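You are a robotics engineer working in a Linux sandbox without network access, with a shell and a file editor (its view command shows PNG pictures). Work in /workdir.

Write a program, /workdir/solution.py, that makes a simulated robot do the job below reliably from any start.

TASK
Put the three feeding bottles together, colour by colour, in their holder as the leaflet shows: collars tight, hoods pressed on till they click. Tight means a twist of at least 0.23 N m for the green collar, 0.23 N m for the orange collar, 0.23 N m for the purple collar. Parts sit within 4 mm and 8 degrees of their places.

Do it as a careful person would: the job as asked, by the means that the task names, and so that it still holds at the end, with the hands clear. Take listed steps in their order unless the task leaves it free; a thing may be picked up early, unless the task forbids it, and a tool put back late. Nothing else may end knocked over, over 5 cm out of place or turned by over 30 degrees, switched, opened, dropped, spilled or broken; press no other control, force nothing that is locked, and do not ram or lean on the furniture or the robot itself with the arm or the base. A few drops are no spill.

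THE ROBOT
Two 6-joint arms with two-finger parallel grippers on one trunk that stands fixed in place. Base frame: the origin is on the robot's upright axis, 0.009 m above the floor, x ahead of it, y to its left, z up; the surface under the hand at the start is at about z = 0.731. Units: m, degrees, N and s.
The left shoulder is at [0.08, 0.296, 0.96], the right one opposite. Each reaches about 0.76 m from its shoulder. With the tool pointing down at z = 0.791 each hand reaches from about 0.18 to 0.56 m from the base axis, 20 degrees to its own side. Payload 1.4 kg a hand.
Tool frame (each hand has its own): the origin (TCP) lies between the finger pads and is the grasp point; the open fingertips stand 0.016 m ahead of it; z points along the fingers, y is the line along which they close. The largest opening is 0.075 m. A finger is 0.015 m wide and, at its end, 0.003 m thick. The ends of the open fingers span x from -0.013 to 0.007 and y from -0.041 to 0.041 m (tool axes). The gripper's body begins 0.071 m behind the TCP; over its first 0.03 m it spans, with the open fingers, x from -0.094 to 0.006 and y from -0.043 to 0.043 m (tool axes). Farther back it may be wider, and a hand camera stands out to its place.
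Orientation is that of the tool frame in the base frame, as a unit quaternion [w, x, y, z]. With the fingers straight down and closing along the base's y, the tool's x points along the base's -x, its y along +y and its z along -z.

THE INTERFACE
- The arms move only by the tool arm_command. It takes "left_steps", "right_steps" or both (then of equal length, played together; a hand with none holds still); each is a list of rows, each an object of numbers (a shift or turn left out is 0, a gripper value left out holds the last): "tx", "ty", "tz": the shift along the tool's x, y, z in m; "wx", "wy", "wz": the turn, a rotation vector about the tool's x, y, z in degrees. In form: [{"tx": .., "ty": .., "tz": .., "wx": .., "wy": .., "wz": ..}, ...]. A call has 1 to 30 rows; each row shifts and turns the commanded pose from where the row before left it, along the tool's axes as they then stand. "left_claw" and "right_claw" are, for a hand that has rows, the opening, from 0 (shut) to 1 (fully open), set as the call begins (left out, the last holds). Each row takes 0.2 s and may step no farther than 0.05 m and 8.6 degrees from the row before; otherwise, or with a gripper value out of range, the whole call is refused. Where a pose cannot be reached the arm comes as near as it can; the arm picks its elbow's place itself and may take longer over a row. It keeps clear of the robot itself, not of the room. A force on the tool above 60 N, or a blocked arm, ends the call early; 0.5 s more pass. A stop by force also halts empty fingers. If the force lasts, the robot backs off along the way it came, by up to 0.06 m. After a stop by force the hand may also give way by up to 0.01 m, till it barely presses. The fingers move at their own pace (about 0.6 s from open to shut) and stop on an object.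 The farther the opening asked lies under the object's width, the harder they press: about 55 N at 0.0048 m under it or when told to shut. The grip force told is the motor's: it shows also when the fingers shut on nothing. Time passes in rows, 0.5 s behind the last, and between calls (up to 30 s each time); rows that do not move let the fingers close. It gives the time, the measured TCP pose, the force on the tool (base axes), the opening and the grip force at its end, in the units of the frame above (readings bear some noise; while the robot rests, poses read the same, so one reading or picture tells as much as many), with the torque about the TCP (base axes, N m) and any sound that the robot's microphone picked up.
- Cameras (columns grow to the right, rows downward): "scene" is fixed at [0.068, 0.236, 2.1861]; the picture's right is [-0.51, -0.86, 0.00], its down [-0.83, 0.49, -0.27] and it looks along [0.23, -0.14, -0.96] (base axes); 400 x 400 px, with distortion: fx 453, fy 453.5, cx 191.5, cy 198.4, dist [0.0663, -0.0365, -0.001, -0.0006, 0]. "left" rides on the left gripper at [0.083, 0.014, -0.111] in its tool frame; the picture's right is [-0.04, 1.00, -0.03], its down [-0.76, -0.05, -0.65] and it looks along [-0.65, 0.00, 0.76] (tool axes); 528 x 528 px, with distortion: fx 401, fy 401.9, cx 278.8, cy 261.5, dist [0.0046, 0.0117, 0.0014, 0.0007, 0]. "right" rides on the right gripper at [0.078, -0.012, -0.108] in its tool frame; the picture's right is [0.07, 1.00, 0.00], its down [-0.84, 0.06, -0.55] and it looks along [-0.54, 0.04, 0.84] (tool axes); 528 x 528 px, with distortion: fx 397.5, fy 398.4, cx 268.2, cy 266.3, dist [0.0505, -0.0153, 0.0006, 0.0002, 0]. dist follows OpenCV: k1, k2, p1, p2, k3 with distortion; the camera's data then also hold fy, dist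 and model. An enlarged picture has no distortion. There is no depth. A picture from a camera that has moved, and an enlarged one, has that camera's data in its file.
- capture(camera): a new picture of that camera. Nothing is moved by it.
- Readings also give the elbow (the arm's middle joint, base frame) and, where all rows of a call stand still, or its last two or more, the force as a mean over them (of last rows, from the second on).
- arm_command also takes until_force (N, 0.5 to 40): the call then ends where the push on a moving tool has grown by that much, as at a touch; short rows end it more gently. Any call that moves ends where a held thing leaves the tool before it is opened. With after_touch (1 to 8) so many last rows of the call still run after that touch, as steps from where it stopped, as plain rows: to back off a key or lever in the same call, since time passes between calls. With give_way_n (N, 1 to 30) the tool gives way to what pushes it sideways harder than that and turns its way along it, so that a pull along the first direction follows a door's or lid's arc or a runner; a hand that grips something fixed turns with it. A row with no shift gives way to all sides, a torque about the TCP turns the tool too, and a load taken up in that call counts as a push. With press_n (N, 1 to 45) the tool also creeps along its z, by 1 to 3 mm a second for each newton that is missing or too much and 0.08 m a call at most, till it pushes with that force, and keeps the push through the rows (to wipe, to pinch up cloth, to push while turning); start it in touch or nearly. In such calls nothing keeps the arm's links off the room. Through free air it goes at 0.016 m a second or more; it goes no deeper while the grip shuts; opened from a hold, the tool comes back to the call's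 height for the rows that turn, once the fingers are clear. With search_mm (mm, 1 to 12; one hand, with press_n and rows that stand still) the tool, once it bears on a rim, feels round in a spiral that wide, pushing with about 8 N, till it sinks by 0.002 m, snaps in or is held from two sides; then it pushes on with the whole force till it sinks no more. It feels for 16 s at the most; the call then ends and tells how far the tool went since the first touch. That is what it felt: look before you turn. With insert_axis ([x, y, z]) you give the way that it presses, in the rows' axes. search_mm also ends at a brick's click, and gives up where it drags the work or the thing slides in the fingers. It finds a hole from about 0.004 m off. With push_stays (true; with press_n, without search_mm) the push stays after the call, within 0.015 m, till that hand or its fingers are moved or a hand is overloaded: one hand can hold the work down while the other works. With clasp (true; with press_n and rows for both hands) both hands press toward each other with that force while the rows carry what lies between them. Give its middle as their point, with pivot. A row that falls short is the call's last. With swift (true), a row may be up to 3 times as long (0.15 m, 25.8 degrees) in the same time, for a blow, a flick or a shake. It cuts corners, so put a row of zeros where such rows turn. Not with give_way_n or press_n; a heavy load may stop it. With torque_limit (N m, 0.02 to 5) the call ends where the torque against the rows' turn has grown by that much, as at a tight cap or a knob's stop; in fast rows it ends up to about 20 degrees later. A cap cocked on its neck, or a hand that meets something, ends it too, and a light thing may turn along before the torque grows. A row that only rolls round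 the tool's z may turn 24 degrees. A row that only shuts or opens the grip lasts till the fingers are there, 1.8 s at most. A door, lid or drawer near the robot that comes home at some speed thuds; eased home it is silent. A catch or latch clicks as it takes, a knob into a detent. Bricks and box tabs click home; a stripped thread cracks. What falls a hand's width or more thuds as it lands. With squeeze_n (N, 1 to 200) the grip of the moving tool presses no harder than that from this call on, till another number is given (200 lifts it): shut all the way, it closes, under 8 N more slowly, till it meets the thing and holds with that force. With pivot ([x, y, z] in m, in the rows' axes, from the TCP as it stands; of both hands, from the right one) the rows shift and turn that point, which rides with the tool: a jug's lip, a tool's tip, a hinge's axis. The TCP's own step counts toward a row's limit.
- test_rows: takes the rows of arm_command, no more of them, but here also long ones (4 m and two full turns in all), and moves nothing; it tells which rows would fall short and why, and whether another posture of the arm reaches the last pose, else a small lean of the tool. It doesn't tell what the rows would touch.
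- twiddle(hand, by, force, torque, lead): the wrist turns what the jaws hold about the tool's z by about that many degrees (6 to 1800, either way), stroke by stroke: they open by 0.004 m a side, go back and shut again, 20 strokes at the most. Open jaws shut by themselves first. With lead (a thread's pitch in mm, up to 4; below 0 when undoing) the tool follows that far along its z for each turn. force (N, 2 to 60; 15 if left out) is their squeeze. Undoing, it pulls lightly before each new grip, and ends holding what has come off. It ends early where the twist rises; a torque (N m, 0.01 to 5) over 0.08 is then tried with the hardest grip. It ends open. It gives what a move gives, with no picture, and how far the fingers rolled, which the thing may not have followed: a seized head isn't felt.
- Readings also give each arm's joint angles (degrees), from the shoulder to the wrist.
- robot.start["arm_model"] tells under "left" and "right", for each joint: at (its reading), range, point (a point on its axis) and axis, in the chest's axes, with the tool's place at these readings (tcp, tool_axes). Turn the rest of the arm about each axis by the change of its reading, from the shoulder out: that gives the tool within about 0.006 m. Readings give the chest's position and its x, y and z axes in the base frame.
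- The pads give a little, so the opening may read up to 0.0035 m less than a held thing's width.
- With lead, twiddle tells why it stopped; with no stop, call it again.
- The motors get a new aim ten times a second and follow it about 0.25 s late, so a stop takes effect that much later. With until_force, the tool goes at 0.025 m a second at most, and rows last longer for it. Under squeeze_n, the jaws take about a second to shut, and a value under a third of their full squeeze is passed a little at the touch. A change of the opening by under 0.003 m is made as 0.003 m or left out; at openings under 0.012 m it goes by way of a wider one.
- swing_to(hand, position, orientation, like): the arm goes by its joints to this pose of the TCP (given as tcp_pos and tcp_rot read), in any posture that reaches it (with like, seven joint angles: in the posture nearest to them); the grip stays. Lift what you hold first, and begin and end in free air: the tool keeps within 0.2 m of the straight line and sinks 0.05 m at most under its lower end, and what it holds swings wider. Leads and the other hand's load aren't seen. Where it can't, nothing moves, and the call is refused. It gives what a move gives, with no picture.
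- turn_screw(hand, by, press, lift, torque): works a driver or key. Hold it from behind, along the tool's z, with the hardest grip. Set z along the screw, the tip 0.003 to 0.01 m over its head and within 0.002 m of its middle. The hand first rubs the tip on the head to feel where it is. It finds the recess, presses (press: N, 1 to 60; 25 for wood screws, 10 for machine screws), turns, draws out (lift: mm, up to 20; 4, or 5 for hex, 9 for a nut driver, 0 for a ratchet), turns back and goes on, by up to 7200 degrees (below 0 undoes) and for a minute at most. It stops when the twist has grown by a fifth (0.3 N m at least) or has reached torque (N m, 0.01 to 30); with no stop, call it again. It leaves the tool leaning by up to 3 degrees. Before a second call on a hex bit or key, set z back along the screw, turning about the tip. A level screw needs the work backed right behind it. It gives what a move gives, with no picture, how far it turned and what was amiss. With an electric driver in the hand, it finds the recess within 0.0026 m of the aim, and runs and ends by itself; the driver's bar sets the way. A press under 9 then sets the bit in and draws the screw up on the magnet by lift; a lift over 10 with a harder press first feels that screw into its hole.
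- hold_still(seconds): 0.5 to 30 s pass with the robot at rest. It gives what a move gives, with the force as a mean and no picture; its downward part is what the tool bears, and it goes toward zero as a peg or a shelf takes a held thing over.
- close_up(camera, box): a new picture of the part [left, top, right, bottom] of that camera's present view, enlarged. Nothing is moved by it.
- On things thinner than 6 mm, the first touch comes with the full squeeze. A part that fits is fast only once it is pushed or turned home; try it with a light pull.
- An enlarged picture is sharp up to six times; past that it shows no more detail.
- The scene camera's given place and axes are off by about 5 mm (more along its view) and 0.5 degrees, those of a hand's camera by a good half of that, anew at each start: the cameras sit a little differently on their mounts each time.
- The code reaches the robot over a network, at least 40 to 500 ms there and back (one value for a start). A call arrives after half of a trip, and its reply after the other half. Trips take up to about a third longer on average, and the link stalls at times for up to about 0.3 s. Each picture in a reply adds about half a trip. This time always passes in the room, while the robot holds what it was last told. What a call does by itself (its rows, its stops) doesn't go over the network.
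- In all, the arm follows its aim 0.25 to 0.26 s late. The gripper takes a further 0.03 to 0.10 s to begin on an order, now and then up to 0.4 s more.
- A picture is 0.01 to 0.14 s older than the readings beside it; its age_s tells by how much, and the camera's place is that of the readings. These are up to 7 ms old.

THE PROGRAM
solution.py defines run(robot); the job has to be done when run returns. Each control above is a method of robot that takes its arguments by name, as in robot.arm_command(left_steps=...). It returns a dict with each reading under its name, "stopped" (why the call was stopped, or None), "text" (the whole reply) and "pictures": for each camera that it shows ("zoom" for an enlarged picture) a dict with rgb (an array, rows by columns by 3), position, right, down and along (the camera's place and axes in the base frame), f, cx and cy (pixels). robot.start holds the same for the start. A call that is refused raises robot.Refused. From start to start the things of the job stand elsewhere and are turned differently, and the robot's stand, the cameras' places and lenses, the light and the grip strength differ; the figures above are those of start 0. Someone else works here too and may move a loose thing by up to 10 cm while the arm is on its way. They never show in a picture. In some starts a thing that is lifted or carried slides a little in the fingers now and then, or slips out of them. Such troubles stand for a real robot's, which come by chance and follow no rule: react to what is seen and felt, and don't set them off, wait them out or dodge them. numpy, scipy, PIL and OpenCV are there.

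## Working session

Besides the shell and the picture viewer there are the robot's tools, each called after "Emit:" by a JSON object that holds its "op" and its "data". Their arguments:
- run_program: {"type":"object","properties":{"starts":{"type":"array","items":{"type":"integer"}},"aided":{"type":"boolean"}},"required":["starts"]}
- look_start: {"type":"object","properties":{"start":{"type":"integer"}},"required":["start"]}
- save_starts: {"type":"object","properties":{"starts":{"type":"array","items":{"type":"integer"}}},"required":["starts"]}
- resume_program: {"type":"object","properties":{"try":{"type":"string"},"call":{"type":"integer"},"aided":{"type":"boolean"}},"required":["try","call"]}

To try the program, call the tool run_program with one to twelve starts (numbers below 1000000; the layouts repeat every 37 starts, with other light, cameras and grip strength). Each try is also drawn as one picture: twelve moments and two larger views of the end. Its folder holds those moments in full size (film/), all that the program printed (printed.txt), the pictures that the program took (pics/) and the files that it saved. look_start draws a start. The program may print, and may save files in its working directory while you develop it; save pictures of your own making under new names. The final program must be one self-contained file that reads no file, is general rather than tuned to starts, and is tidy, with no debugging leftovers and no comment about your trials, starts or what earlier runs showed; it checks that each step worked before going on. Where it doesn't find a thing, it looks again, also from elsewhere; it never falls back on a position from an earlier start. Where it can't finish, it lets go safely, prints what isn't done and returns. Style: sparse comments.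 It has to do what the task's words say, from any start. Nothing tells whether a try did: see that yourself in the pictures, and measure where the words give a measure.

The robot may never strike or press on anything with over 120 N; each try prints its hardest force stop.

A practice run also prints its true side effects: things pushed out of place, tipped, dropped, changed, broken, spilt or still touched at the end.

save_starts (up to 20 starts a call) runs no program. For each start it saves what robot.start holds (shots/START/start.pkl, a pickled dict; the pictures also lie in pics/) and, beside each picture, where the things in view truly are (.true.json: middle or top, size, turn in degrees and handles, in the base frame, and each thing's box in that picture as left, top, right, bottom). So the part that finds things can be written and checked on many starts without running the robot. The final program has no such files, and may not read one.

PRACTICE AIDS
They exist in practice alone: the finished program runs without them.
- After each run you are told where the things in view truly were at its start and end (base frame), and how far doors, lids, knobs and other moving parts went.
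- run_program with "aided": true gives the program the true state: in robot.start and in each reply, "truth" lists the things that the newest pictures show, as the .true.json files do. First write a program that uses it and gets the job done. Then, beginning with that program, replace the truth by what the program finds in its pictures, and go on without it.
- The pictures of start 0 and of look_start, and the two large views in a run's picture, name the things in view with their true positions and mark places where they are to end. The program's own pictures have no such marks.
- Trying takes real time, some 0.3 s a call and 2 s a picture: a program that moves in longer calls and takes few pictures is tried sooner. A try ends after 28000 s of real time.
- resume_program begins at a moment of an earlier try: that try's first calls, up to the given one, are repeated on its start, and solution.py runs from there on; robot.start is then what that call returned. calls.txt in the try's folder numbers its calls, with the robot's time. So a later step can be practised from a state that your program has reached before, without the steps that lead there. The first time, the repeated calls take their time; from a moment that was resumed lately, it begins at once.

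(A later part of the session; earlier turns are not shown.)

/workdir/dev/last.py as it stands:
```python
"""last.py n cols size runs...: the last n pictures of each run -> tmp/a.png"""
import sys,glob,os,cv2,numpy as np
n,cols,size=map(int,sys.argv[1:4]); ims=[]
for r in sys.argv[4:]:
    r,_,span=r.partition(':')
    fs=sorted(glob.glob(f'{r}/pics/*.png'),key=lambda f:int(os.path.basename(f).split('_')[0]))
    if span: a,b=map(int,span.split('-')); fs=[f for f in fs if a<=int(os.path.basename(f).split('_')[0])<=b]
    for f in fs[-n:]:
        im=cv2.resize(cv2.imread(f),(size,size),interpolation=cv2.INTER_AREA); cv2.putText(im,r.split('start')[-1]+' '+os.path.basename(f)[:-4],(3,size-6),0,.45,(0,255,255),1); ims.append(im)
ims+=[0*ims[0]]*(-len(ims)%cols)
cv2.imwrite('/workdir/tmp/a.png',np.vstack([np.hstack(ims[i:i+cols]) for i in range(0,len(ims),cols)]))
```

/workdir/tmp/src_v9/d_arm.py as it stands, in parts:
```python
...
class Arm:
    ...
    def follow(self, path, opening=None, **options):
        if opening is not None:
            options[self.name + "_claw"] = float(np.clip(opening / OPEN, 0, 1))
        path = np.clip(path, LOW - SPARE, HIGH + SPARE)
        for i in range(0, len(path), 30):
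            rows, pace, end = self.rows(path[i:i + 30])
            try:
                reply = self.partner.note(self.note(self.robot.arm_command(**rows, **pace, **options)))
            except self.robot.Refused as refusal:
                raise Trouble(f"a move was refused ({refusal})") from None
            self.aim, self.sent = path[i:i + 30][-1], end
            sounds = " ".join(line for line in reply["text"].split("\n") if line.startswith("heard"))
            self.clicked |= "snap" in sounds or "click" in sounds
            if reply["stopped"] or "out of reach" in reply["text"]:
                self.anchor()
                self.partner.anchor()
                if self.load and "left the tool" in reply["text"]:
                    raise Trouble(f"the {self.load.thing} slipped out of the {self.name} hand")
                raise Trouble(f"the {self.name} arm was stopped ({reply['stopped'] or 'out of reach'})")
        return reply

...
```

```bash
cd /workdir && sed -n 1340,1845p solution.py
```

```text
# Where and how hard a part is gripped, the height of its seat, the way down to it, and how proud it may stand there.
Handling = namedtuple("Handling", "height width squeeze seat way proud")
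HOW = {"bottle": Handling(0.0935, 0.0382, 22, 0.0, 0.032, 0.006),
       "nipple": Handling(0.0205, 0.0256, 8, 0.096, 0.016, 0.0022),
       "collar": Handling(0.0105, 0.0484, 200, 0.0935, 0.054, 0.004),
       "hood": Handling(0.025, 0.0481, 200, 0.1024, 0.045, 0.0023),
       CLOSED: Handling(0.0975, 0.0484, 200, 0.0, 0.032, 0.006)}
SCREWED_DOWN, PITCH = 0.088, 0.004
TIGHT = 0.23
SPINS = np.array([pose(R=rot(UP * a * DEG)) for a in range(0, 360, 6)])


def pinch(tilt, height=0.0):
    """The pose in the tool frame of something upright that is gripped at a height, the fingers leaning by tilt."""
    return inv(pose(UP * height, attitude(0, tilt * DEG)) @ pose(-PAD))


def centred(T):
    """A held thing's pose, brought into the plane midway between the fingers."""
    return pose(T[:3, 3] * [1, 0, 1], rot(swing(T[:3, 2], unit(T[:3, 2] * [1, 0, 1]))) @ T[:3, :3])


def strain(room, gap):
    """The cost of poses by the room that the joints have and by the clearance."""
    cost = (np.maximum(14 - room, 0) / 5) ** 2 + (np.maximum(0.012 - gap, 0) / 0.003) ** 2
    return np.where((room < 0) | (gap < -0.002), np.inf, cost)


def cheapest(options):
    return min(options, key=lambda o: o[0], default=(np.inf,))


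class Handler(Cell):
    """Takes parts up and puts them down."""

    def grip(self, thing, tilt):
        return pinch(tilt, HOW[thing.kind].height * self.world.scale)

    def width(self, thing):
        return HOW[thing.kind].width * self.world.scale

    def gape(self, thing):
        return min(OPEN, self.width(thing) + 0.022)

    def miss(self, thing):
        if not any(thing in stack for stack in self.stacks):
            self.world.remove(thing)
        raise Trouble(f"the {thing} isn't where it was")

    def leeway(self, arm, thing, T, p, hover=0.06):
        """The joints' room and the clearance at tool poses that hold a thing at p, and on the way down to them."""
        above = np.array([pose(UP * h) @ T for h in (0, hover / 2, hover)])
        ignore = [t for t in self.world.things if t is thing or flat(t.p, p) < 0.022]
        return slack(arm.cal.joints(above)).min(0) / DEG, self.clearance(arm, above, self.gape(thing), ignore).min(0)

    def stances(self, arm, held, p, turns):
        """Tool poses that have a held thing upright at p."""
        bearing = np.arctan2(*(p - arm.base)[1::-1])
        lead = np.arctan2(*inv(held)[1::-1, 1]) - np.pi / 2
        return np.array([pose(p, rot(UP * (bearing + a * DEG - lead))) @ inv(held) for a in turns])

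    def stance(self, arm, thing, held, p):
        turns = np.arange(-100, 101, 10)
        T = self.stances(arm, held, p, turns)
        cost = (turns / 50) ** 2 + strain(*self.leeway(arm, thing, T, p))
        best = np.argmin(cost + self.whim(len(cost)))
        return cost[best], T[best]

    def grasp(self, arm, thing, held, P):
        """The cost and tool pose of the best way to have a held thing at the pose P, however it leans."""
        T = P @ SPINS @ inv(held)
        T = T[(np.abs(T[:, 2, 1]) < 0.43) & (T[:, 2, 2] < -0.15)]
        if not len(T):
            return np.inf, None
        cost = (T[:, 2, 1] / 0.12) ** 2 + strain(*self.leeway(arm, thing, T, P[:3, 3], 0.05))
        best = np.argmin(cost + self.whim(len(cost)))
        return cost[best], T[best]

    def plan(self, thing, start, end, per_metre=0):
        """The cost, arm and grip of the easiest way to take a thing from one place to another."""
        options = []
        for arm in self.arms:
            for tilt in range(-25, 56, 5):
                held = self.grip(thing, tilt)
                cost = (tilt / 20) ** 2 + self.stance(arm, thing, held, start)[0] + per_metre * flat(end, arm.base)
                options.append((cost + (self.stance(arm, thing, held, end)[0] if cost < np.inf else 0), arm, held))
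        return min(options, key=lambda o: o[0] + self.whim())

    def approach(self, arm, thing, T, height):
        self.park(arm.partner)
        self.go(arm, pose(UP * (height + 0.02)) @ T, None if arm.load else self.gape(thing))
        arm.glide(pose(UP * height) @ T, 0.008)

    def hover(self, arm, thing, held, p, height):
        """Goes over the place p, and gives the attitude in which the held thing would stand there."""
        cost, T = self.stance(arm, thing, held, p)
        if cost == np.inf:
            raise Trouble(f"the {arm.name} arm can't get there with the {thing}")
        self.approach(arm, thing, T, height)
        return (T @ held)[:3, :3]

    def rise(self, arm, height):
        arm.glide(pose(UP * height) @ arm.tool, 0.012)

    def shut(self, arm, thing):
        least, most = {"nipple": (-0.012, -0.0005), "collar": (-0.004, 0.002)}.get(thing.kind, (-0.004, 0.004))
        for _ in range(2):
            arm.jaws(0, HOW[thing.kind].squeeze)
            if least < arm.opening - self.width(thing) < most:
                return
        raise Trouble(f"the {thing} wasn't gripped right")

    def take(self, arm, thing, T):
        """Goes down to the tool pose T, follows the thing by one more look, grips it and lifts it."""
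        was = thing.p
        arm.glide(pose(UP * 0.009) @ T, 0.006, opening=self.gape(thing))
        if self.look(arm).missed.get(thing, 1) < 0.3 - 0.15 * self.troubles:
            self.miss(thing)
        if flat(thing.p, was) > 0.008:
            raise Trouble(f"the {thing} has moved")
        T = pose(thing.p - was) @ T
        if thing.kind == "collar" and thing.R[2, 2] == 1:
            # Nearly shut while still above the tray's rim, the fingers can't catch that as well.
            arm.settle(pose(UP * 0.009) @ T, 0.002, 4)
            arm.jaws(self.width(thing) + (0.003 if self.troubles else 0.007))
        arm.settle(T)
        self.world.loosen([thing])
        self.shut(arm, thing)
        arm.load = Load(thing, centred(inv(arm.tool) @ thing.T))
        self.world.remove(thing)
        for stack in self.stacks:
            if thing in stack:
                stack.remove(thing)
        self.rise(arm, 0.045)

    def pick(self, arm, thing, held):
        height = (thing.shape.height - HOW[thing.kind].height) * self.world.scale + 0.025
        R = self.hover(arm, thing, held, thing.p, height)
        self.look(arm)
        if not self.sight(arm, next((s for s in self.stacks if thing in s), [thing])):
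            self.miss(thing)
        self.take(arm, thing, pose(thing.p, R) @ inv(held))

    def regard_load(self, arm, view):
        """Sees how the thing now lies in the fingers."""
        thing, was, mount, s = arm.load.thing, arm.load.T, arm.cal.mount, self.world.scale
        soft = thing.kind == "nipple"
        picture = view.picture.squashed(mount[1, :3], np.clip(arm.opening / self.width(thing), 0.75, 1) if soft else 1)

        def fitted(down, turn):
            T = inv(mount) @ turned(was, np.array([0, turn * DEG, 0]), PAD) @ pose(-UP * down)
            T[:3, 3] = np.linalg.solve(picture.warp, T[:3, 3]) / s
            match = picture.fit(thing.shape, None, T, lean=0.01 if soft else 0.05)
            return match.quality, mount @ pose(picture.warp @ match.T[:3, 3] * s, match.T[:3, :3])

        quality, T = fitted(0, 0)
        if quality < 0.65:
            best = max((fitted(down, turn) for down in np.arange(-0.003, 0.022, 0.002)
                        for turn in ((0,) if soft else (0, -8, 8))), key=lambda f: f[0])
            quality, T = best if best[0] > quality + 0.12 else (quality, T)
        if soft or thing.kind == "hood" and T[:3, 2] @ was[:3, 2] > np.cos(4 * DEG):
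            # The size of a squashed or glossy thing tells little of its distance, so only the line of sight counts.
            middle, axis = apply(T, thing.shape.middle), was[:3, 2]
            normal = unit(np.cross([0, 1, 0], middle - mount[:3, 3]))
            off = normal @ (middle - apply(was, thing.shape.middle))
            slid = off / (normal @ axis)
            T = pose(axis * slid if slid < -0.0022 else normal * np.clip(off, -0.001, 0.001)) @ was
        if quality > (0.3 if soft else 0.45):
            arm.load = Load(thing, centred(T))

    def release(self, arm, thing, gape, over=None):
        """Opens the fingers, shakes them free of the thing, which may cling to one, and lifts them off."""
        T, arm.load = arm.tool, None
        arm.jaws(gape)
        for dip in (0.004, 0.008, 0.012, 0.012) if T[2, 3] > self.world.height(TRAY) + 0.07 else ():
            arm.glide(pose(-UP * dip) @ T)
            view = self.snap(arm)
            match = view.picture.find(thing.shape, thing.colour, view.seen(thing.T), 12, view.others(thing))
            aside = apply(inv(view.tool) @ view.placed(match.T), UP * HOW[thing.kind].height)[1]
            if match.quality > 0.45 and abs(aside) < (gape - self.width(thing)) / 2 - 0.004:
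                break
        height = thing.shape.height - HOW[thing.kind].height + (0.055 if thing.kind == "collar" else 0.025)
        arm.glide(pose(UP * height) @ (T if over is None else over), 0.012)

    def spots(self):
        """Places on the bare table between the trays, as free as there are."""
        bench, z = self.world.bench[:3, :3], self.world.height(TABLE)
        places = [np.r_[(self.aisle + bench @ [ahead, aside, 0])[:2], z]
                  for ahead in (0, -0.025, -0.05) for aside in (0, -0.04, 0.04)]
        room = [min(flat(p, t.middle) for t in self.world.things) for p in places]
        return [p for p, r in zip(places, room) if r >= min(0.09, max(room))]

    def rests(self, thing, ways):
        """The cost, pose and level for letting go of a thing at each free place; a way is a cost, a lean and a gap."""
        shape, s, found = thing.shape, self.world.scale, []
        trays = [p for p in self.tray_places + [thing.p] * (thing.level == TRAY)
                 if all(flat(p, t.middle) > 0.04 + shape.height / 3 for t in self.world.things if t is not thing)]
        for p, level in [(p, TRAY) for p in trays] + [(p, TABLE) for p in self.spots()[:3]]:
            for cost, lean, gap in ways:
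                for heading in range(0, 360, 30 if lean else 360):
                    R = rot(UP * heading * DEG) @ rot([0, lean * DEG, 0])
                    found.append((cost, pose(p + UP * gap + (UP * shape.depth(R) - R @ shape.middle) * s, R), level))
        return found

    def footings(self, thing):
        """The rests from which a thing comes to stand."""
        most = 0.8 * np.arctan2(thing.shape.radius, thing.shape.height / 2) / DEG
        return self.rests(thing, [(0, 0, 0), (5, most / 2, 0.002), (14, most, 0.01)])

    def beds(self, thing):
        """The rests in which a thing lies; on a tray it can't roll far."""
        return [(cost + 6 * (level == TABLE), P, level)
                for cost, P, level in self.rests(thing, [(30, thing.lying, 0), (45, thing.lying, 0.018)])]

    def landing(self, arm, thing, held, rests):
        """The cost, tool pose and level of the best of the rests for a grip."""
        best = np.inf, None, None
        for extra, P, level in sorted(rests, key=lambda r: r[0]):
            if extra < best[0]:
                cost, T = self.grasp(arm, thing, held, P)
                best = cheapest([best, (cost + extra, T, level if P[2, 2] == 1 else None)])
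        return best

    def set_down(self, arm, T, level):
        thing = arm.load.thing
        self.approach(arm, thing, T, 0.024)
        arm.stoop(T, arm.load.T[:3, 3], 0.018)
        arm.relax()
        self.world.put(thing, T @ arm.load.T, level)
        try:
            self.release(arm, thing, self.gape(thing))
        finally:
            if level is None:
                self.world.remove(thing)

    def put_away(self, arm):
        """Sets the load down at a free place, upright if the wrist allows."""
        self.regard_load(arm, self.snap(arm))
        thing = arm.load.thing
        cost, T, level = self.landing(arm, thing, arm.load.T, self.footings(thing) + self.beds(thing))
        if cost == np.inf:
            raise Trouble(f"there is no place to put the {thing} down")
        self.set_down(arm, T, level)

    def stand_up(self, thing):
        """Tips up a thing that leans or lies. If no grip allows that, lays it where one does."""
        grips = [(arm, self.grip(thing, slant)) for arm in self.arms for slant in range(-180, 180, 5)]
        starts = [(*self.grasp(arm, thing, held, thing.T), arm, held) for arm, held in grips]
        starts = [start for start in starts if start[0] < np.inf]

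        def move(rests):
            ends = [(self.landing(arm, thing, held, rests), cost, T, arm) for cost, T, arm, held in starts]
            return cheapest((end[0] + cost + self.whim(), arm, T, end[1]) for end, cost, T, arm in ends)

        footings = self.footings(thing)
        way = move(footings)
        if way[0] == np.inf:
            ends = [(self.landing(arm, thing, held, footings)[0], arm, held) for arm, held in grips]
            ends = [end for end in ends if end[0] < np.inf]
            way = move([(extra + min((cost + self.grasp(arm, thing, held, P)[0] for cost, arm, held in ends),
                                     default=np.inf), P, level) for extra, P, level in self.beds(thing)])
        if way[0] == np.inf:
            self.world.remove(thing)
            raise Trouble(f"the {thing} can't be stood up")
        _, arm, start, end = way
        was = thing.p
        self.approach(arm, thing, start, 0.05)
        self.look(arm)
        try:
            self.take(arm, thing, pose(thing.p - was) @ start)
        finally:
            self.world.remove(thing)
        self.set_down(arm, end, None)
        self.hunt(thing)


# ---------------------------------------------------------------- the job

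STEPS = ("its bottle isn't in the holder", "its nipple isn't on", "its collar isn't on", "its collar isn't tight",
         "its collar isn't screwed down", "its hood isn't on", "its hood hasn't clicked")


def stage(stack):
    top = stack[-1]
    return {"ring": 0, "bottle": 1, "nipple": 2, "collar": 4, CLOSED: 3 + 2 * top.fast, "hood": 6 + top.fast}[top.kind]


class Job(Handler):
    """Builds a stack of parts in each ring of the holder."""

    def seat(self, stack, thing):
        return stack[0].p + UP * HOW[thing.kind].seat * self.world.scale

    def wanted(self, stack):
        """The loose parts that could go on a stack next."""
        kind = {0: "bottle", 1: "nipple", 2: "collar", 5: "hood"}.get(stage(stack))
        return [t for t in self.parts.get(kind, ()) if t.colour in ("cream", stack[0].colour)
                and not any(t in s for s in self.stacks)]

    def fetch(self, stack):
        """Takes up the next part for a stack; if one arm can't do it all, it first goes by way of the table."""
        thing = min(self.wanted(stack), key=lambda t: (flat(t.p, stack[0].p) > 0.04, flat(t.p, self.left.base)))
        for _ in range(3):
            if thing.R[2, 2] < 1:
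                self.stand_up(thing)
        if thing.R[2, 2] < 1:
            raise Trouble(f"the {thing} doesn't come to stand")
        end = self.seat(stack, thing)
        cost, arm, held = self.plan(thing, thing.p, end)
        if cost > 9:
            ways = [(self.plan(thing, thing.p, p), self.plan(thing, p, end), p) for p in self.spots()]
            first, second, p = min(ways, key=lambda w: w[0][0] + w[1][0])
            if max(first[0], second[0]) + 3 < cost:
                _, arm, held = first
                self.pick(arm, thing, held)
                cost, T = self.stance(arm, thing, arm.load.T, p)
                if cost == np.inf:
                    raise Trouble(f"the {thing} can't be handed over")
                self.set_down(arm, T, TABLE)
                self.look(arm)
                cost, arm, held = self.plan(thing, thing.p, end)
        self.pick(arm, thing, held)
        return arm

    def misfit(self, view, thing):
        """How well a part is seen on its stack, and how far it is off sideways, in height and in lean."""
        others = view.others(thing)
        match = max((view.picture.fit(thing.shape, colour, view.seen(pose(UP * up) @ thing.T), others, 0.05)
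                     for colour in (None, thing.colour) for up in (0, 0.003, -0.003)), key=lambda m: m.quality)
        T, eye = view.placed(match.T), view.camera[:3, 3]
        middle = apply(T, thing.shape.middle)
        sight = unit(middle - eye)
        aside, up, _ = np.linalg.solve(np.c_[unit(np.cross(UP, sight)), UP, sight], middle - thing.middle)
        return match.quality, abs(aside), up, np.arccos(min(T[2, 2], 1))

    def sits(self, view, thing):
        """How much a view speaks for (above 0) or against a part's sitting right on its stack."""
        quality, aside, up, lean = self.misfit(view, thing)
        right = aside < 0.003 and abs(up) < (0.004 if thing.kind in ("collar", "hood") else 0.0025) and lean < 6 * DEG
        return quality - 0.58 if right else -0.15

    def glances(self, stack):
        """Views of a stack from several sides."""
        for turn, tilt in ((0, 20), (40, 10), (-40, 10), (0, 0)):
            arm = self.viewer(stack[0].p)
            if self.visit(arm, (stack[:2][-1].middle + stack[-1].middle) / 2, 0.24, turn, tilt):
                yield self.look(arm)

    def add(self, stack, thing):
        self.world.mount(thing, stack[0], HOW[thing.kind].seat * self.world.scale)
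        stack.append(thing)
        self.world.loosen([s[0] for s in self.stacks])

    def lay_in(self, arm, T):
        """Lays a nipple into a bottle's mouth without pushing it; tells whether it went in."""
        inside = arm.stoop(T, arm.load.T[:3, 3], 0.015) < HOW["nipple"].proud
        arm.relax()
        return inside

    def push_in(self, arm, T):
        """Works a part down into its place with a light push; tells whether it went in."""
        how, p = HOW[arm.load.thing.kind], (T @ arm.load.T)[:3, 3]
        above = pose(UP * how.way * self.world.scale) @ T
        arm.glide(above)
        arm.settle(above, 0.002, 2)
        arm.settle(pose(UP * min(0.022, how.way / 2)) @ T, tries=1)
        arm.glide(T, 0.002)
        for size in (0, 0.002, 0.004):
            ring = [size * np.array([np.cos(a), np.sin(a), 0]) for a in np.arange(12 if size else 0) * 0.9]
            path = [arm.aim_for(pose(d) @ T, -4 * UP, p) for d in ring + [np.zeros(3)]]
            arm.follow(arm.shaken(arm.ramp(path[0], 3) + path[1:]))
            if (arm.tool @ arm.load.T)[2, 3] < p[2] + how.proud:
                return True
        arm.relax()
        return False

    def hook_on(self, arm, T):
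        """Hooks a tilted hood over the collar's edge and rights it, which centres it; tells whether it went on."""
        p, near = (T @ arm.load.T)[:3, 3], np.cross(UP, T[:3, 1])

        def at(shift, lean, up=0.0):
            return pose(near * shift + UP * up) @ turned(T, np.cross(UP, near) * lean * DEG, p)

        arm.glide(at(0, 0, 0.04))
        arm.glide(at(0.0025, 11, 0.015))
        arm.settle(at(0.0025, 11, 0.015), tries=3, point=arm.load.T[:3, 3])
        marks = [(0.0025, 11, 0.015), (0.0025, 11, 0), (-0.006, 11, 0), (-0.004, 0, 0), (0, 0, 0)]
        for start, end, force in zip(marks, marks[1:], (1, 1, 2, 4)):
            arm.follow(arm.shaken([arm.aim_for(at(*x), -force * UP, p) for x in np.linspace(start, end, 10)]))
        return (arm.tool @ arm.load.T)[2, 3] < p[2] + HOW["hood"].proud

    def lower(self, arm, stack):
        """Brings the load down on a stack, and gives the tool's pose there."""
        thing = arm.load.thing
        height = HOW[thing.kind].way * self.world.scale + 0.008
        R = self.hover(arm, thing, arm.load.T, self.seat(stack, thing), height)
        side = arm.tool[:3, 1] * [1, 1, 0]
        for out, aside in ((0, 0), (-1.5, 0), (1.5, 0), (0, 2), (0, -2))[:5 if thing.kind == "nipple" else 2]:
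            self.regard_load(arm, self.look(arm))
            if not self.sight(arm, stack if stack[1:] else sum(self.stacks, []) + stack):
                raise Trouble(f"the place for the {thing} isn't where it was")
            T = pose(self.seat(stack, thing) + (out * np.cross(side, UP) + aside * side) / 1000, R) @ inv(arm.load.T)
            if {"nipple": self.lay_in, "hood": self.hook_on}.get(thing.kind, self.push_in)(arm, T):
                return T
            arm.follow(arm.ramp(arm.aim_for(pose(UP * 0.015) @ arm.tool), 4))
            arm.glide(pose(UP * height) @ T, 0.008)
        raise Trouble(f"the {thing} doesn't go down into its place")

    def press_home(self, arm, T):
        """Presses a hood down harder and harder till it clicks; what the arm can't keep up, it gives as a shove."""
        stalls = 0
        for force, shove in [(f, 0) for f in (10, 16, 24, 32, 40, 48)] + [(48, s) for s in (0.26, 0.3, 0.34, 0.38)]:
            if arm.clicked or arm.opening < 0.04 or stalls == 2:
                break
            try:
                arm.follow(arm.ramp(arm.pressing(T, force), 5 if shove else 4))
                if shove and not arm.clicked:
                    half, full = arm.ramp(arm.pressing(T, 65, shove), 2)
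                    arm.follow([half, full, full, half, arm.aim])
            except Trouble:
                stalls += 1
        arm.follow(arm.ramp(arm.pressing(T, 3), 5))
        return arm.clicked

    def install(self, stack):
        arm = next((a for a in self.arms if a.load), None) or self.fetch(stack)
        thing, arm.clicked = arm.load.thing, False
        T = self.lower(arm, stack)
        if thing.kind == "hood":
            thing.fast = self.press_home(arm, T)
            T[2, 3] = min(T[2, 3], arm.tool[2, 3])
        if thing.kind != "nipple":
            arm.glide(T)
        self.add(stack, thing)
        self.release(arm, thing, max(0.06, self.gape(thing)))
        if self.sits(self.look(arm), thing) < 0:
            raise Trouble(f"the {thing} doesn't seem to sit right")

    def refit(self, stack):
        """Takes off a hood that hasn't clicked, and puts it on again with the nearer arm, which presses harder."""
        hood = stack[-1]
        _, arm, held = self.plan(hood, hood.p, hood.p, 100)
        self.pick(arm, hood, held)
        self.install(stack)
        if not hood.fast:
            raise Trouble(f"the {hood} doesn't click")

    def wrench_plan(self, collar, p):
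        """The arm, grip and range of turns that suit screwing at p."""
        options, turns = [], np.arange(-60, 61, 5)
        for arm in self.arms:
            for tilt in range(0, 51, 5):
                held = self.grip(collar, tilt)
                room, gap = self.leeway(arm, collar, self.stances(arm, held, p, turns), p, 0.01)
                entry = self.stance(arm, collar, held, p)[0] < np.inf
                ok = np.r_[False, (room > 8) & (gap > 0.002) & entry, False]
                for i, j in np.flatnonzero(np.diff(ok)).reshape(-1, 2):
                    cost = ((tilt - 10) / 15) ** 2 + 200 / (turns[j - 1] - turns[i] + 1) + 30 * flat(p, arm.base)
                    options += [(cost, arm, held, turns[j - 1], turns[i])] * int(j - i > 4)
        if not options:
            raise Trouble(f"the {collar} is out of reach")
        return min(options, key=lambda o: o[0])[1:]

    def screw_down(self, stack):
        """Runs a collar down stroke by stroke, pressing so that the bottle doesn't turn along."""
        world, (ring, bottle, nipple, collar) = self.world, stack
        rise = UP * (SCREWED_DOWN - 0.001) * world.scale
        arm, held, first, last = self.wrench_plan(collar, ring.p + rise)
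        self.hover(arm, collar, held, ring.p + rise, 0.065)
        self.look(arm)
        if not self.sight(arm, stack):
            raise Trouble(f"the {bottle} isn't where it was")
        stroke = self.stances(arm, held, ring.p + rise, np.linspace(first, last, (first - last) // 8 + 2))
        arm.glide(pose(UP * 0.03) @ stroke[0], 0.006)
        for total in range(0, round(360 * (collar.rise / world.scale - SCREWED_DOWN) / PITCH) + 75, first - last - 3):
            if total:
                arm.jaws(self.gape(collar))
                arm.follow(arm.shaken([arm.aim_for(T) for T in stroke[-2::-1]]))
            arm.settle(stroke[0], 0.002)
            if arm.tool[2, 3] > stroke[0][2, 3] + 0.005:
                # A finger has ridden up on the collar.
                arm.glide(pose(UP * 0.035) @ stroke[0], 0.006)
                arm.settle(stroke[0], 0.002)
            self.shut(arm, collar)
            path = [arm.pressing(T, 18 + 5 * min(self.troubles, 3)) for T in stroke]
            arm.follow(arm.ramp(path[0], 3) + path[1:] + path[-1:])
            arm.follow(arm.ramp(arm.pressing(stroke[-1], 2), 4))
            arm.glide(stroke[-1])
            collar.rise = max(SCREWED_DOWN, collar.rise / world.scale - PITCH * (first - last) / 360) * world.scale
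        self.release(arm, collar, self.gape(collar), stroke[len(stroke) // 2])
        world.loosen([s[0] for s in self.stacks])
        sights = (self.misfit(view, collar) for view in self.glances(stack))
        proud = next((up for quality, _, up, _ in sights if quality > 0.6), 0.0055)
        if proud > 0.002:
            collar.rise += proud
            raise Trouble(f"the {collar} hasn't run down")
        for part in (collar, nipple, bottle):
            world.remove(part)
            stack.remove(part)
        self.parts["collar"].remove(collar)
        self.parts["nipple"].remove(nipple)
        bottle.kind = CLOSED
        self.add(stack, bottle)

    def tighten(self, stack):
        """Lifts a bottle by its collar and twists that tight, while the other hand holds the body."""
```

```bash
cd /workdir && ls runs/052_start389/pics | grep png | sort -n | tr '\n' ' ' | sed 's/.png//g'; echo; awk '$2>1450 && $2<1750' runs/052_start389/calls.txt | tr '\n' ';' | sed 's/arm_command/ac/g; s/ s / /g'
```

```text
000_left 000_right 000_scene 008_left 012_left 016_left 020_left 024_left 028_left 032_left 036_left 041_left 045_left 051_right 055_right 059_right 063_right 067_right 071_right 074_right 078_right 082_right 085_right 089_right 097_left 100_left 114_left 126_left 129_left 134_left 136_left 162_left 164_left 171_right 173_right 185_right 196_right 198_right 205_left 207_left 231_left 233_left 239_right 242_right 250_right 261_right 264_right 268_right 270_right 292_right 305_right 307_right 309_right 311_right 313_right 319_right 322_right 325_right 328_right 331_right 334_right 337_right 340_right 345_right 347_right 359_right 369_right 371_right 378_left 380_left 400_left 406_right 408_right 418_right 430_right 432_right 436_right 438_right 452_right 464_right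 466_right 471_right 473_right 483_right 493_right 495_right 499_right 501_right 511_right 522_right 524_right 528_right 530_right 542_right 550_right 552_right 556_right 742_right 745_right 748_right 752_right 782_right 786_right 790_right 792_right 807_right 810_right 813_right 816_right 819_right 823_right 826_right 829_right 832_right 835_right 838_right 841_right 844_right 848_right 851_right 854_right 857_right 860_right 863_right 868_right 871_right 874_right 877_right 880_right 884_right 887_right 890_right 893_right 896_right 899_right 902_right 905_right 908_right 912_right 915_right 918_right 921_right 924_right 929_right 932_right 935_right 938_right 941_right 944_right 948_right 951_right 954_right 957_right 960_right 963_right 966_right 969_right 972_right 975_right 979_right 982_right 985_right 990_right 993_right 996_right 999_right 1002_right 1005_right 1008_right 1011_right 1014_right 1018_right 1021_right 1024_right 1027_right 1030_right 1033_right 1036_right 1039_right 1042_right 1045_right 1050_right 1054_right 1057_right 1060_right 1063_right 1066_right 1069_right 1072_right 1075_right 1078_right 1081_right 1084_right 1087_right 1091_right 1094_right 1097_right 1100_right 1103_right 1106_right 1111_right 1114_right 1117_right 1120_right 1123_right 1126_right 1129_right 1132_right 1136_right 1139_right 1142_right 1145_right 1148_right 1151_right 1154_right 1157_right 1160_right 1163_right 1166_right 
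541 1450.2 ac;542 1451.8 ac;543 1455.6 ac;544 1458.8 ac;545 1460.9 ac;546 1463.7 ac;547 1465.5 ac;548 1469.3 ac;549 1470.9 ac;550 1474.7 ac;551 1477.9 ac;552 1480.0 ac;553 1482.6 ac;554 1484.5 ac;555 1488.3 ac;556 1489.9 ac;557 1493.7 ac;558 1496.9 ac;559 1499.1 ac;560 1501.7 ac;561 1503.5 ac;562 1507.3 ac;563 1508.9 ac;564 1512.7 ac;565 1515.9 ac;566 1519.1 ac;567 1522.3 ac;568 1524.5 ac;569 1527.1 ac;570 1528.9 ac;571 1532.8 ac;572 1534.5 ac;573 1538.3 ac;574 1541.5 ac;575 1544.7 ac;576 1546.8 ac;577 1549.4 ac;578 1551.4 ac;579 1555.3 ac;580 1556.9 ac;581 1560.8 ac;582 1564.0 ac;583 1567.2 ac;584 1570.4 ac;585 1572.5 ac;586 1575.2 ac;587 1577.0 ac;588 1580.9 ac;589 1582.6 ac;590 1586.4 ac;591 1589.7 ac;592 1592.9 ac;593 1596.2 ac;594 1599.4 ac;595 1601.0 ac;596 1603.6 ac;597 1605.6 ac;598 1609.5 ac;599 1611.1 ac;600 1615.0 ac;601 1618.2 ac;602 1621.4 ac;603 1623.5 ac;604 1626.2 ac;605 1628.1 ac;606 1631.9 ac;607 1633.5 ac;608 1637.4 ac;609 1640.6 ac;610 1643.8 ac;611 1647.0 ac;612 1650.3 ac;613 1653.5 ac;614 1655.7 ac;615 1658.3 ac;616 1660.3 ac;617 1664.1 ac;618 1665.8 ac;619 1669.6 ac;620 1672.8 ac;621 1676.0 ac;622 1679.2 ac;623 1681.3 ac;624 1684.1 ac;625 1686.1 ac;626 1689.9 ac;627 1691.5 ac;628 1695.3 ac;629 1698.5 ac;630 1701.8 ac;631 1705.0 ac;632 1707.1 ac;633 1709.8 ac;634 1711.7 ac;635 1715.5 ac;636 1717.1 ac;637 1721.0 ac;638 1723.3 ac;639 1726.0 ac;640 1727.9 ac;641 1731.7 ac;642 1733.3 ac;643 1737.1 ac;644 1740.4 ac;645 1743.6 ac;646 1746.9 ac;647 1749.0 ac;
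```

```bash
cd /workdir && python3 dev/last.py 12 4 400 runs/052_start389:742-816;  awk '$2>1750 && $2<2030' runs/052_start389/calls.txt | tr '\n' ';' | sed 's/arm_command/ac/g; s/ s / /g'
```

```text
648 1751.6 ac;649 1753.6 ac;650 1757.4 ac;651 1759.0 ac;652 1762.9 ac;653 1766.1 ac;654 1769.4 ac;655 1772.6 ac;656 1775.8 ac;657 1779.0 ac;658 1782.2 ac;659 1784.0 ac;660 1786.9 ac;661 1788.8 ac;662 1792.6 ac;663 1794.2 ac;664 1798.1 ac;665 1801.3 ac;666 1804.5 ac;667 1807.7 ac;668 1809.8 ac;669 1811.2 ac;670 1812.9 ac;671 1814.5 ac;672 1816.1 ac;673 1820.3 ac;674 1820.9 test_rows;675 1822.9 ac;676 1823.4 capture;677 1825.0 test_rows;678 1826.9 ac;679 1827.4 capture;680 1829.0 test_rows;681 1831.0 ac;682 1831.5 capture;683 1833.3 test_rows;684 1835.7 ac;685 1839.3 ac;686 1839.8 capture;687 1845.2 ac;688 1849.8 ac;689 1853.1 ac;690 1855.3 ac;691 1858.1 ac;692 1860.0 ac;693 1863.8 ac;694 1865.5 ac;695 1869.5 ac;696 1872.8 ac;697 1876.0 ac;698 1878.1 ac;699 1881.2 ac;700 1883.0 ac;701 1886.9 ac;702 1888.5 ac;703 1892.5 ac;704 1895.8 ac;705 1898.9 ac;706 1902.2 ac;707 1905.4 ac;708 1908.6 ac;709 1910.8 ac;710 1913.6 ac;711 1915.7 ac;712 1919.5 ac;713 1921.2 ac;714 1924.6 ac;715 1925.1 capture;716 1930.3 ac;717 1930.9 test_rows;718 1933.4 ac;719 1933.9 capture;720 1935.5 test_rows;721 1937.5 ac;722 1941.1 ac;723 1941.6 capture;724 1947.4 ac;725 1947.9 capture;726 1952.5 ac;727 1955.7 ac;728 1958.9 ac;729 1962.2 ac;730 1964.3 ac;731 1968.4 ac;732 1968.9 test_rows;733 1971.6 ac;734 1972.9 swing_to;735 1974.1 swing_to;736 1975.7 ac;737 1977.3 ac;738 1977.9 test_rows;739 1980.4 ac;740 1980.8 capture;741 1982.4 test_rows;742 1985.4 ac;743 1985.9 capture;744 1987.5 test_rows;745 1989.4 ac;746 1989.9 capture;747 1991.4 test_rows;748 1994.2 ac;749 1994.7 capture;750 2004.5 test_rows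;751 2007.5 ac;752 2008.0 capture;753 2017.6 test_rows;754 2022.7 ac;755 2023.2 capture;
```

View /workdir/tmp/a.png

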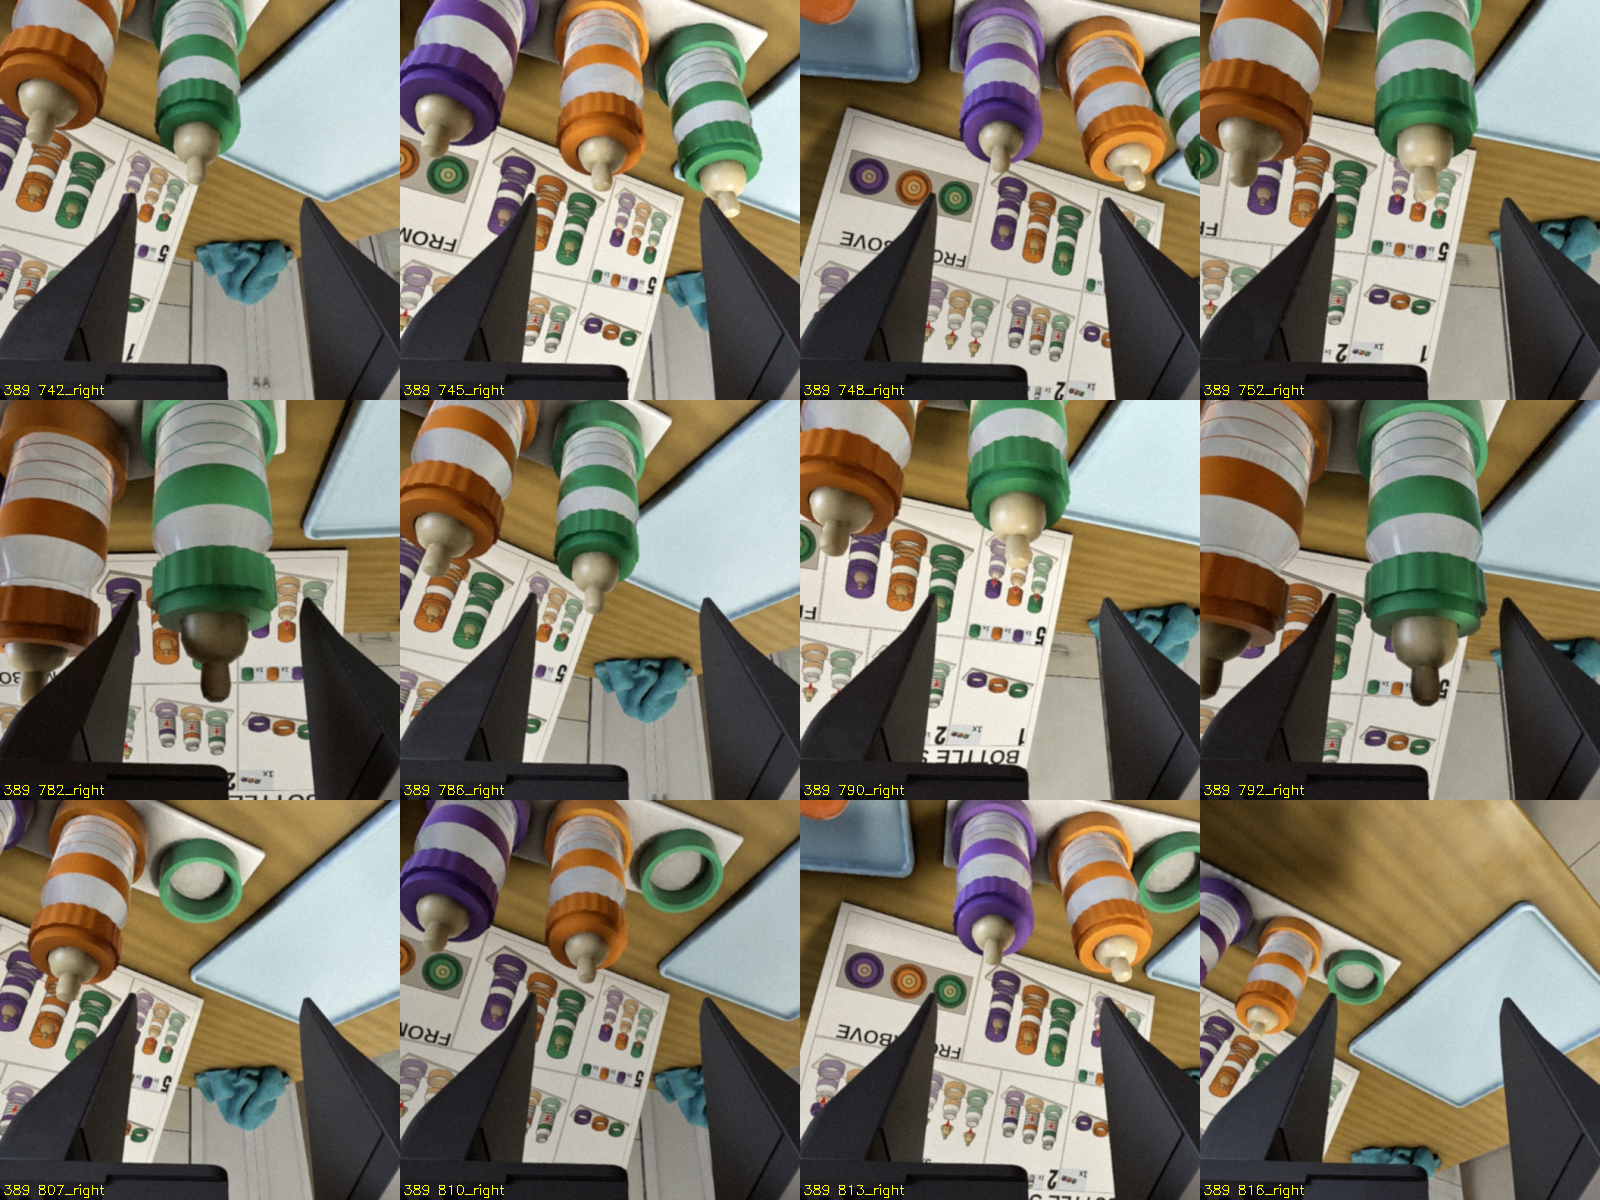

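```bash
cd /workdir && awk '$2>1150 && $2<1600' runs/052_start383/calls.txt | tr '\n' ';' | sed 's/arm_command/ac/g; s/ s / /g; s/test_rows/T/g; s/capture/C/g'; echo; ls runs/052_start383/pics | grep png | sort -n | tail -60 | tr '\n' ' ' | sed 's/.png//g'; grep -l "no free way" runs/0[45]*/printed.txt; grep -c "no free way" runs/0[45]*/printed.txt | grep -v ":0"; cat tmp/toys.sh; ls src dev
```

```text
506 1151.7 ac;507 1151.7 C;508 1152.5 T;509 1152.6 T;510 1152.7 T;511 1152.7 T;512 1152.8 T;513 1152.9 T;514 1152.9 T;515 1154.1 ac;516 1155.3 ac;517 1155.4 T;518 1157.8 ac;519 1157.9 C;520 1158.8 T;521 1160.2 ac;522 1160.2 C;523 1161.0 T;524 1163.2 ac;525 1163.3 C;526 1164.2 T;527 1164.3 T;528 1164.4 T;529 1164.5 T;530 1164.5 T;531 1164.6 T;532 1164.7 T;533 1165.8 ac;534 1167.0 ac;535 1167.2 T;536 1169.3 ac;537 1169.4 C;538 1170.3 T;539 1171.6 ac;540 1171.7 C;541 1172.5 T;542 1174.7 ac;543 1174.7 C;544 1175.6 T;545 1175.7 T;546 1175.8 T;547 1175.8 T;548 1175.9 T;549 1176.0 T;550 1176.1 T;551 1177.3 ac;552 1178.4 ac;553 1178.6 T;554 1180.8 ac;555 1180.8 C;556 1181.7 T;557 1183.2 ac;558 1183.3 C;559 1184.2 T;560 1186.3 ac;561 1186.4 C;562 1187.2 T;563 1187.3 T;564 1187.4 T;565 1187.5 T;566 1187.5 T;567 1187.6 T;568 1187.7 T;569 1188.8 ac;570 1190.0 ac;571 1190.2 T;572 1192.3 ac;573 1192.4 C;574 1193.3 T;575 1194.8 ac;576 1194.9 C;577 1195.7 T;578 1197.9 ac;579 1198.0 C;580 1198.8 T;581 1201.8 ac;582 1205.6 ac;583 1205.6 C;584 1211.8 ac;585 1216.0 ac;586 1218.7 ac;587 1220.4 ac;588 1224.1 ac;589 1225.5 ac;590 1228.5 ac;591 1229.6 ac;592 1234.4 ac;593 1236.1 ac;594 1239.7 ac;595 1241.1 ac;596 1244.0 ac;597 1245.2 ac;598 1250.0 ac;599 1252.8 ac;600 1254.0 ac;601 1257.5 ac;602 1258.9 ac;603 1261.9 ac;604 1263.1 ac;605 1267.8 ac;606 1270.6 ac;607 1272.3 ac;608 1275.9 ac;609 1277.4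 ac;610 1280.3 ac;611 1281.5 ac;612 1286.3 ac;613 1288.0 ac;614 1291.6 ac;615 1292.9 ac;616 1295.9 ac;617 1297.1 ac;618 1301.9 ac;619 1303.6 ac;620 1307.2 ac;621 1308.5 ac;622 1311.5 ac;623 1312.7 ac;624 1317.5 ac;625 1320.2 ac;626 1321.4 ac;627 1325.0 ac;628 1326.4 ac;629 1329.3 ac;630 1330.5 ac;631 1335.3 ac;632 1337.0 ac;633 1340.6 ac;634 1341.9 ac;635 1345.1 ac;636 1346.5 ac;637 1349.2 ac;638 1349.3 C;639 1355.9 ac;640 1356.0 T;641 1360.8 ac;642 1360.8 C;643 1361.6 T;644 1365.7 ac;645 1368.9 ac;646 1369.0 C;647 1374.0 ac;648 1374.0 C;649 1377.4 ac;650 1380.2 ac;651 1381.9 ac;652 1385.4 ac;653 1385.4 T;654 1388.6 ac;655 1388.7 C;656 1391.5 ac;657 1391.5 T;658 1397.3 ac;659 1402.3 ac;660 1404.0 ac;661 1405.3 ac;662 1406.7 ac;663 1407.9 ac;664 1408.9 ac;665 1410.0 ac;666 1413.8 ac;667 1413.9 T;668 1419.7 ac;669 1419.7 T;670 1422.9 ac;671 1426.1 ac;672 1426.2 C;673 1426.7 T;674 1431.6 ac;675 1431.7 C;676 1432.2 T;677 1436.4 ac;678 1439.3 ac;679 1442.1 ac;680 1445.7 ac;681 1450.1 ac;682 1453.2 ac;683 1456.6 ac;684 1457.8 ac;685 1460.8 ac;686 1460.8 C;687 1464.9 ac;688 1464.9 C;689 1465.8 T;690 1469.0 ac;691 1472.2 ac;692 1472.2 C;693 1476.6 ac;694 1476.7 C;695 1480.3 ac;696 1483.1 ac;697 1485.8 ac;698 1488.6 ac;699 1491.4 ac;700 1494.2 ac;701 1497.0 ac;702 1498.5 ac;703 1501.9 ac;704 1502.0 T;705 1507.4 ac;706 1510.6 ac;707 1510.6 C;708 1514.4 ac;709 1518.3 ac;710 1521.1 ac;711 1525.7 ac;712 1530.3 ac;713 1534.9 ac;714 1539.5 ac;715 1540.8 ac;716 1542.2 ac;717 1543.7 ac;718 1545.2 ac;719 1548.4 ac;720 1549.6 ac;721 1552.4 ac;722 1552.6 C;723 1556.4 ac;724 1556.4 C;725 1557.2 T;726 1561.9 ac;727 1565.1 ac;728 1565.1 C;729 1569.3 ac;730 1569.4 C;731 1572.9 ac;732 1575.7 ac;733 1577.4 ac;734 1580.8 ac;735 1580.8 T;736 1585.0 ac;737 1588.2 ac;738 1588.2 C;739 1591.9 ac;740 1595.9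 ac;741 1598.7 ac;
363_right 365_right 372_left 408_left 412_left 417_left 419_left 426_left 445_left 454_left 456_left 460_left 520_left 524_left 528_left 530_left 536_left 555_left 563_left 565_left 578_left 581_left 584_left 596_left 599_left 602_left 614_left 617_left 620_left 632_left 635_left 638_left 642_left 700_left 704_left 708_left 710_left 717_left 735_left 738_left 749_left 751_left 755_left 757_left 771_left 786_left 788_left 792_left 794_left 803_left 818_left 820_left 826_right 828_right 837_right 853_right 855_right 862_left 865_left 868_left runs/046_start13/printed.txt
runs/052_start383/printed.txt
runs/046_start13/printed.txt:1
runs/052_start383/printed.txt:4
#!/bin/bash
# each line of stdin: args
xargs -P2 -L1 bash -c 'env $( [ "$1" = LOOSE ] && echo LOOSE=60 ) timeout 900 python3 dev/toy.py $0 $( [ "$1" = LOOSE ] || echo "$@" ) 2>&1 | grep -v ": done" | tail -6 | cut -c1-220'
dev:
ba0.py
chk.py
cling.py
col.py
drift.py
e1.py
e2.py
e3.py
e4.py
edge_stats.py
err0.py
err1.py
err2.py
err3.py
fr.py
fric.py
hm.py
hooks.py
hv.py
kin.py
last.py
lay.py
laypic.py
lib.py
log.txt
m.py
meet.py
meet2.py
mont.py
mv.py
nq.py
off.py
plan_all.py
pm.py
rel.py
sim.py
stats.py
stiff.py
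stiff2.py
t1.py
t10.py
t4.py
t5.py
t6.py
t7.py
t8.py
t9.py
toy.py
tr.py
tw.py
vis0.py
wb.py
x1.py

src:
a_geometry.py
b_vision.py
c_world.py
d_arm.py
e_look.py
f_job.py
```

```bash
cd /workdir && grep -H "slipped out" runs/0[2345]*/printed.txt | sed 's/runs.//; s/.printed.txt//' | cut -c1-120; echo; grep -H "not done" runs/0[45]*/printed.txt | sed 's/runs.//; s/.printed.txt//' | cut -c1-120
```

```text
031_start18:the nipple slipped out of the right hand; looking again
031_start19:the nipple slipped out of the right hand; looking again
044_start25:the purple bottle slipped out of the left hand; looking again
044_start3:the orange bottle slipped out of the left hand; looking again
046_start13:the orange bottle slipped out of the left hand; looking again
046_start13:the orange bottle slipped out of the left hand; looking again
047_start116:the purple closed bottle slipped out of the right hand; looking again
047_start126:the green bottle slipped out of the left hand; looking again
048_start173:the purple bottle slipped out of the right hand; looking again
048_start179:the purple bottle slipped out of the left hand; looking again
049_start123:the orange bottle slipped out of the left hand; looking again
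051_start311:the purple bottle slipped out of the left hand; looking again
051_start315:the nipple slipped out of the right hand; looking again
052_start389:the green closed bottle slipped out of the right hand; looking again
052_start398:the purple closed bottle slipped out of the left hand; looking again

040_start0:green: not done, its collar isn't screwed down
040_start0:orange: not done, its bottle isn't in the holder
040_start0:purple: not done, its collar isn't on
040_start1:green: not done, its bottle isn't in the holder
040_start1:orange: not done, its bottle isn't in the holder
040_start1:purple: not done, its bottle isn't in the holder
040_start28:green: not done, its collar isn't on
040_start28:orange: not done, its collar isn't on
040_start28:purple: not done, its nipple isn't on
044_start1:green: not done, its hood isn't on
044_start1:orange: not done, its hood isn't on
044_start1:purple: not done, its hood isn't on
044_start25:green: not done, its nipple isn't on
044_start25:orange: not done, its nipple isn't on
044_start25:purple: not done, its bottle isn't in the holder
044_start28:green: not done, its collar isn't on
044_start28:orange: not done, its collar isn't on
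044_start28:purple: not done, its nipple isn't on
044_start31:green: not done, its bottle isn't in the holder
044_start31:orange: not done, its bottle isn't in the holder
044_start31:purple: not done, its bottle isn't in the holder
044_start34:orange: not done, its hood isn't on
044_start34:purple: not done, its hood isn't on
048_start173:green: not done, its nipple isn't on
048_start173:orange: not done, its nipple isn't on
048_start173:purple: not done, its bottle isn't in the holder
049_start181:green: not done, its hood isn't on
049_start181:orange: not done, its hood isn't on
049_start181:purple: not done, its collar isn't screwed down
052_start389:green: not done, its bottle isn't in the holder
052_start389:orange: not done, its collar isn't screwed down
052_start389:purple: not done, its collar isn't screwed down
```

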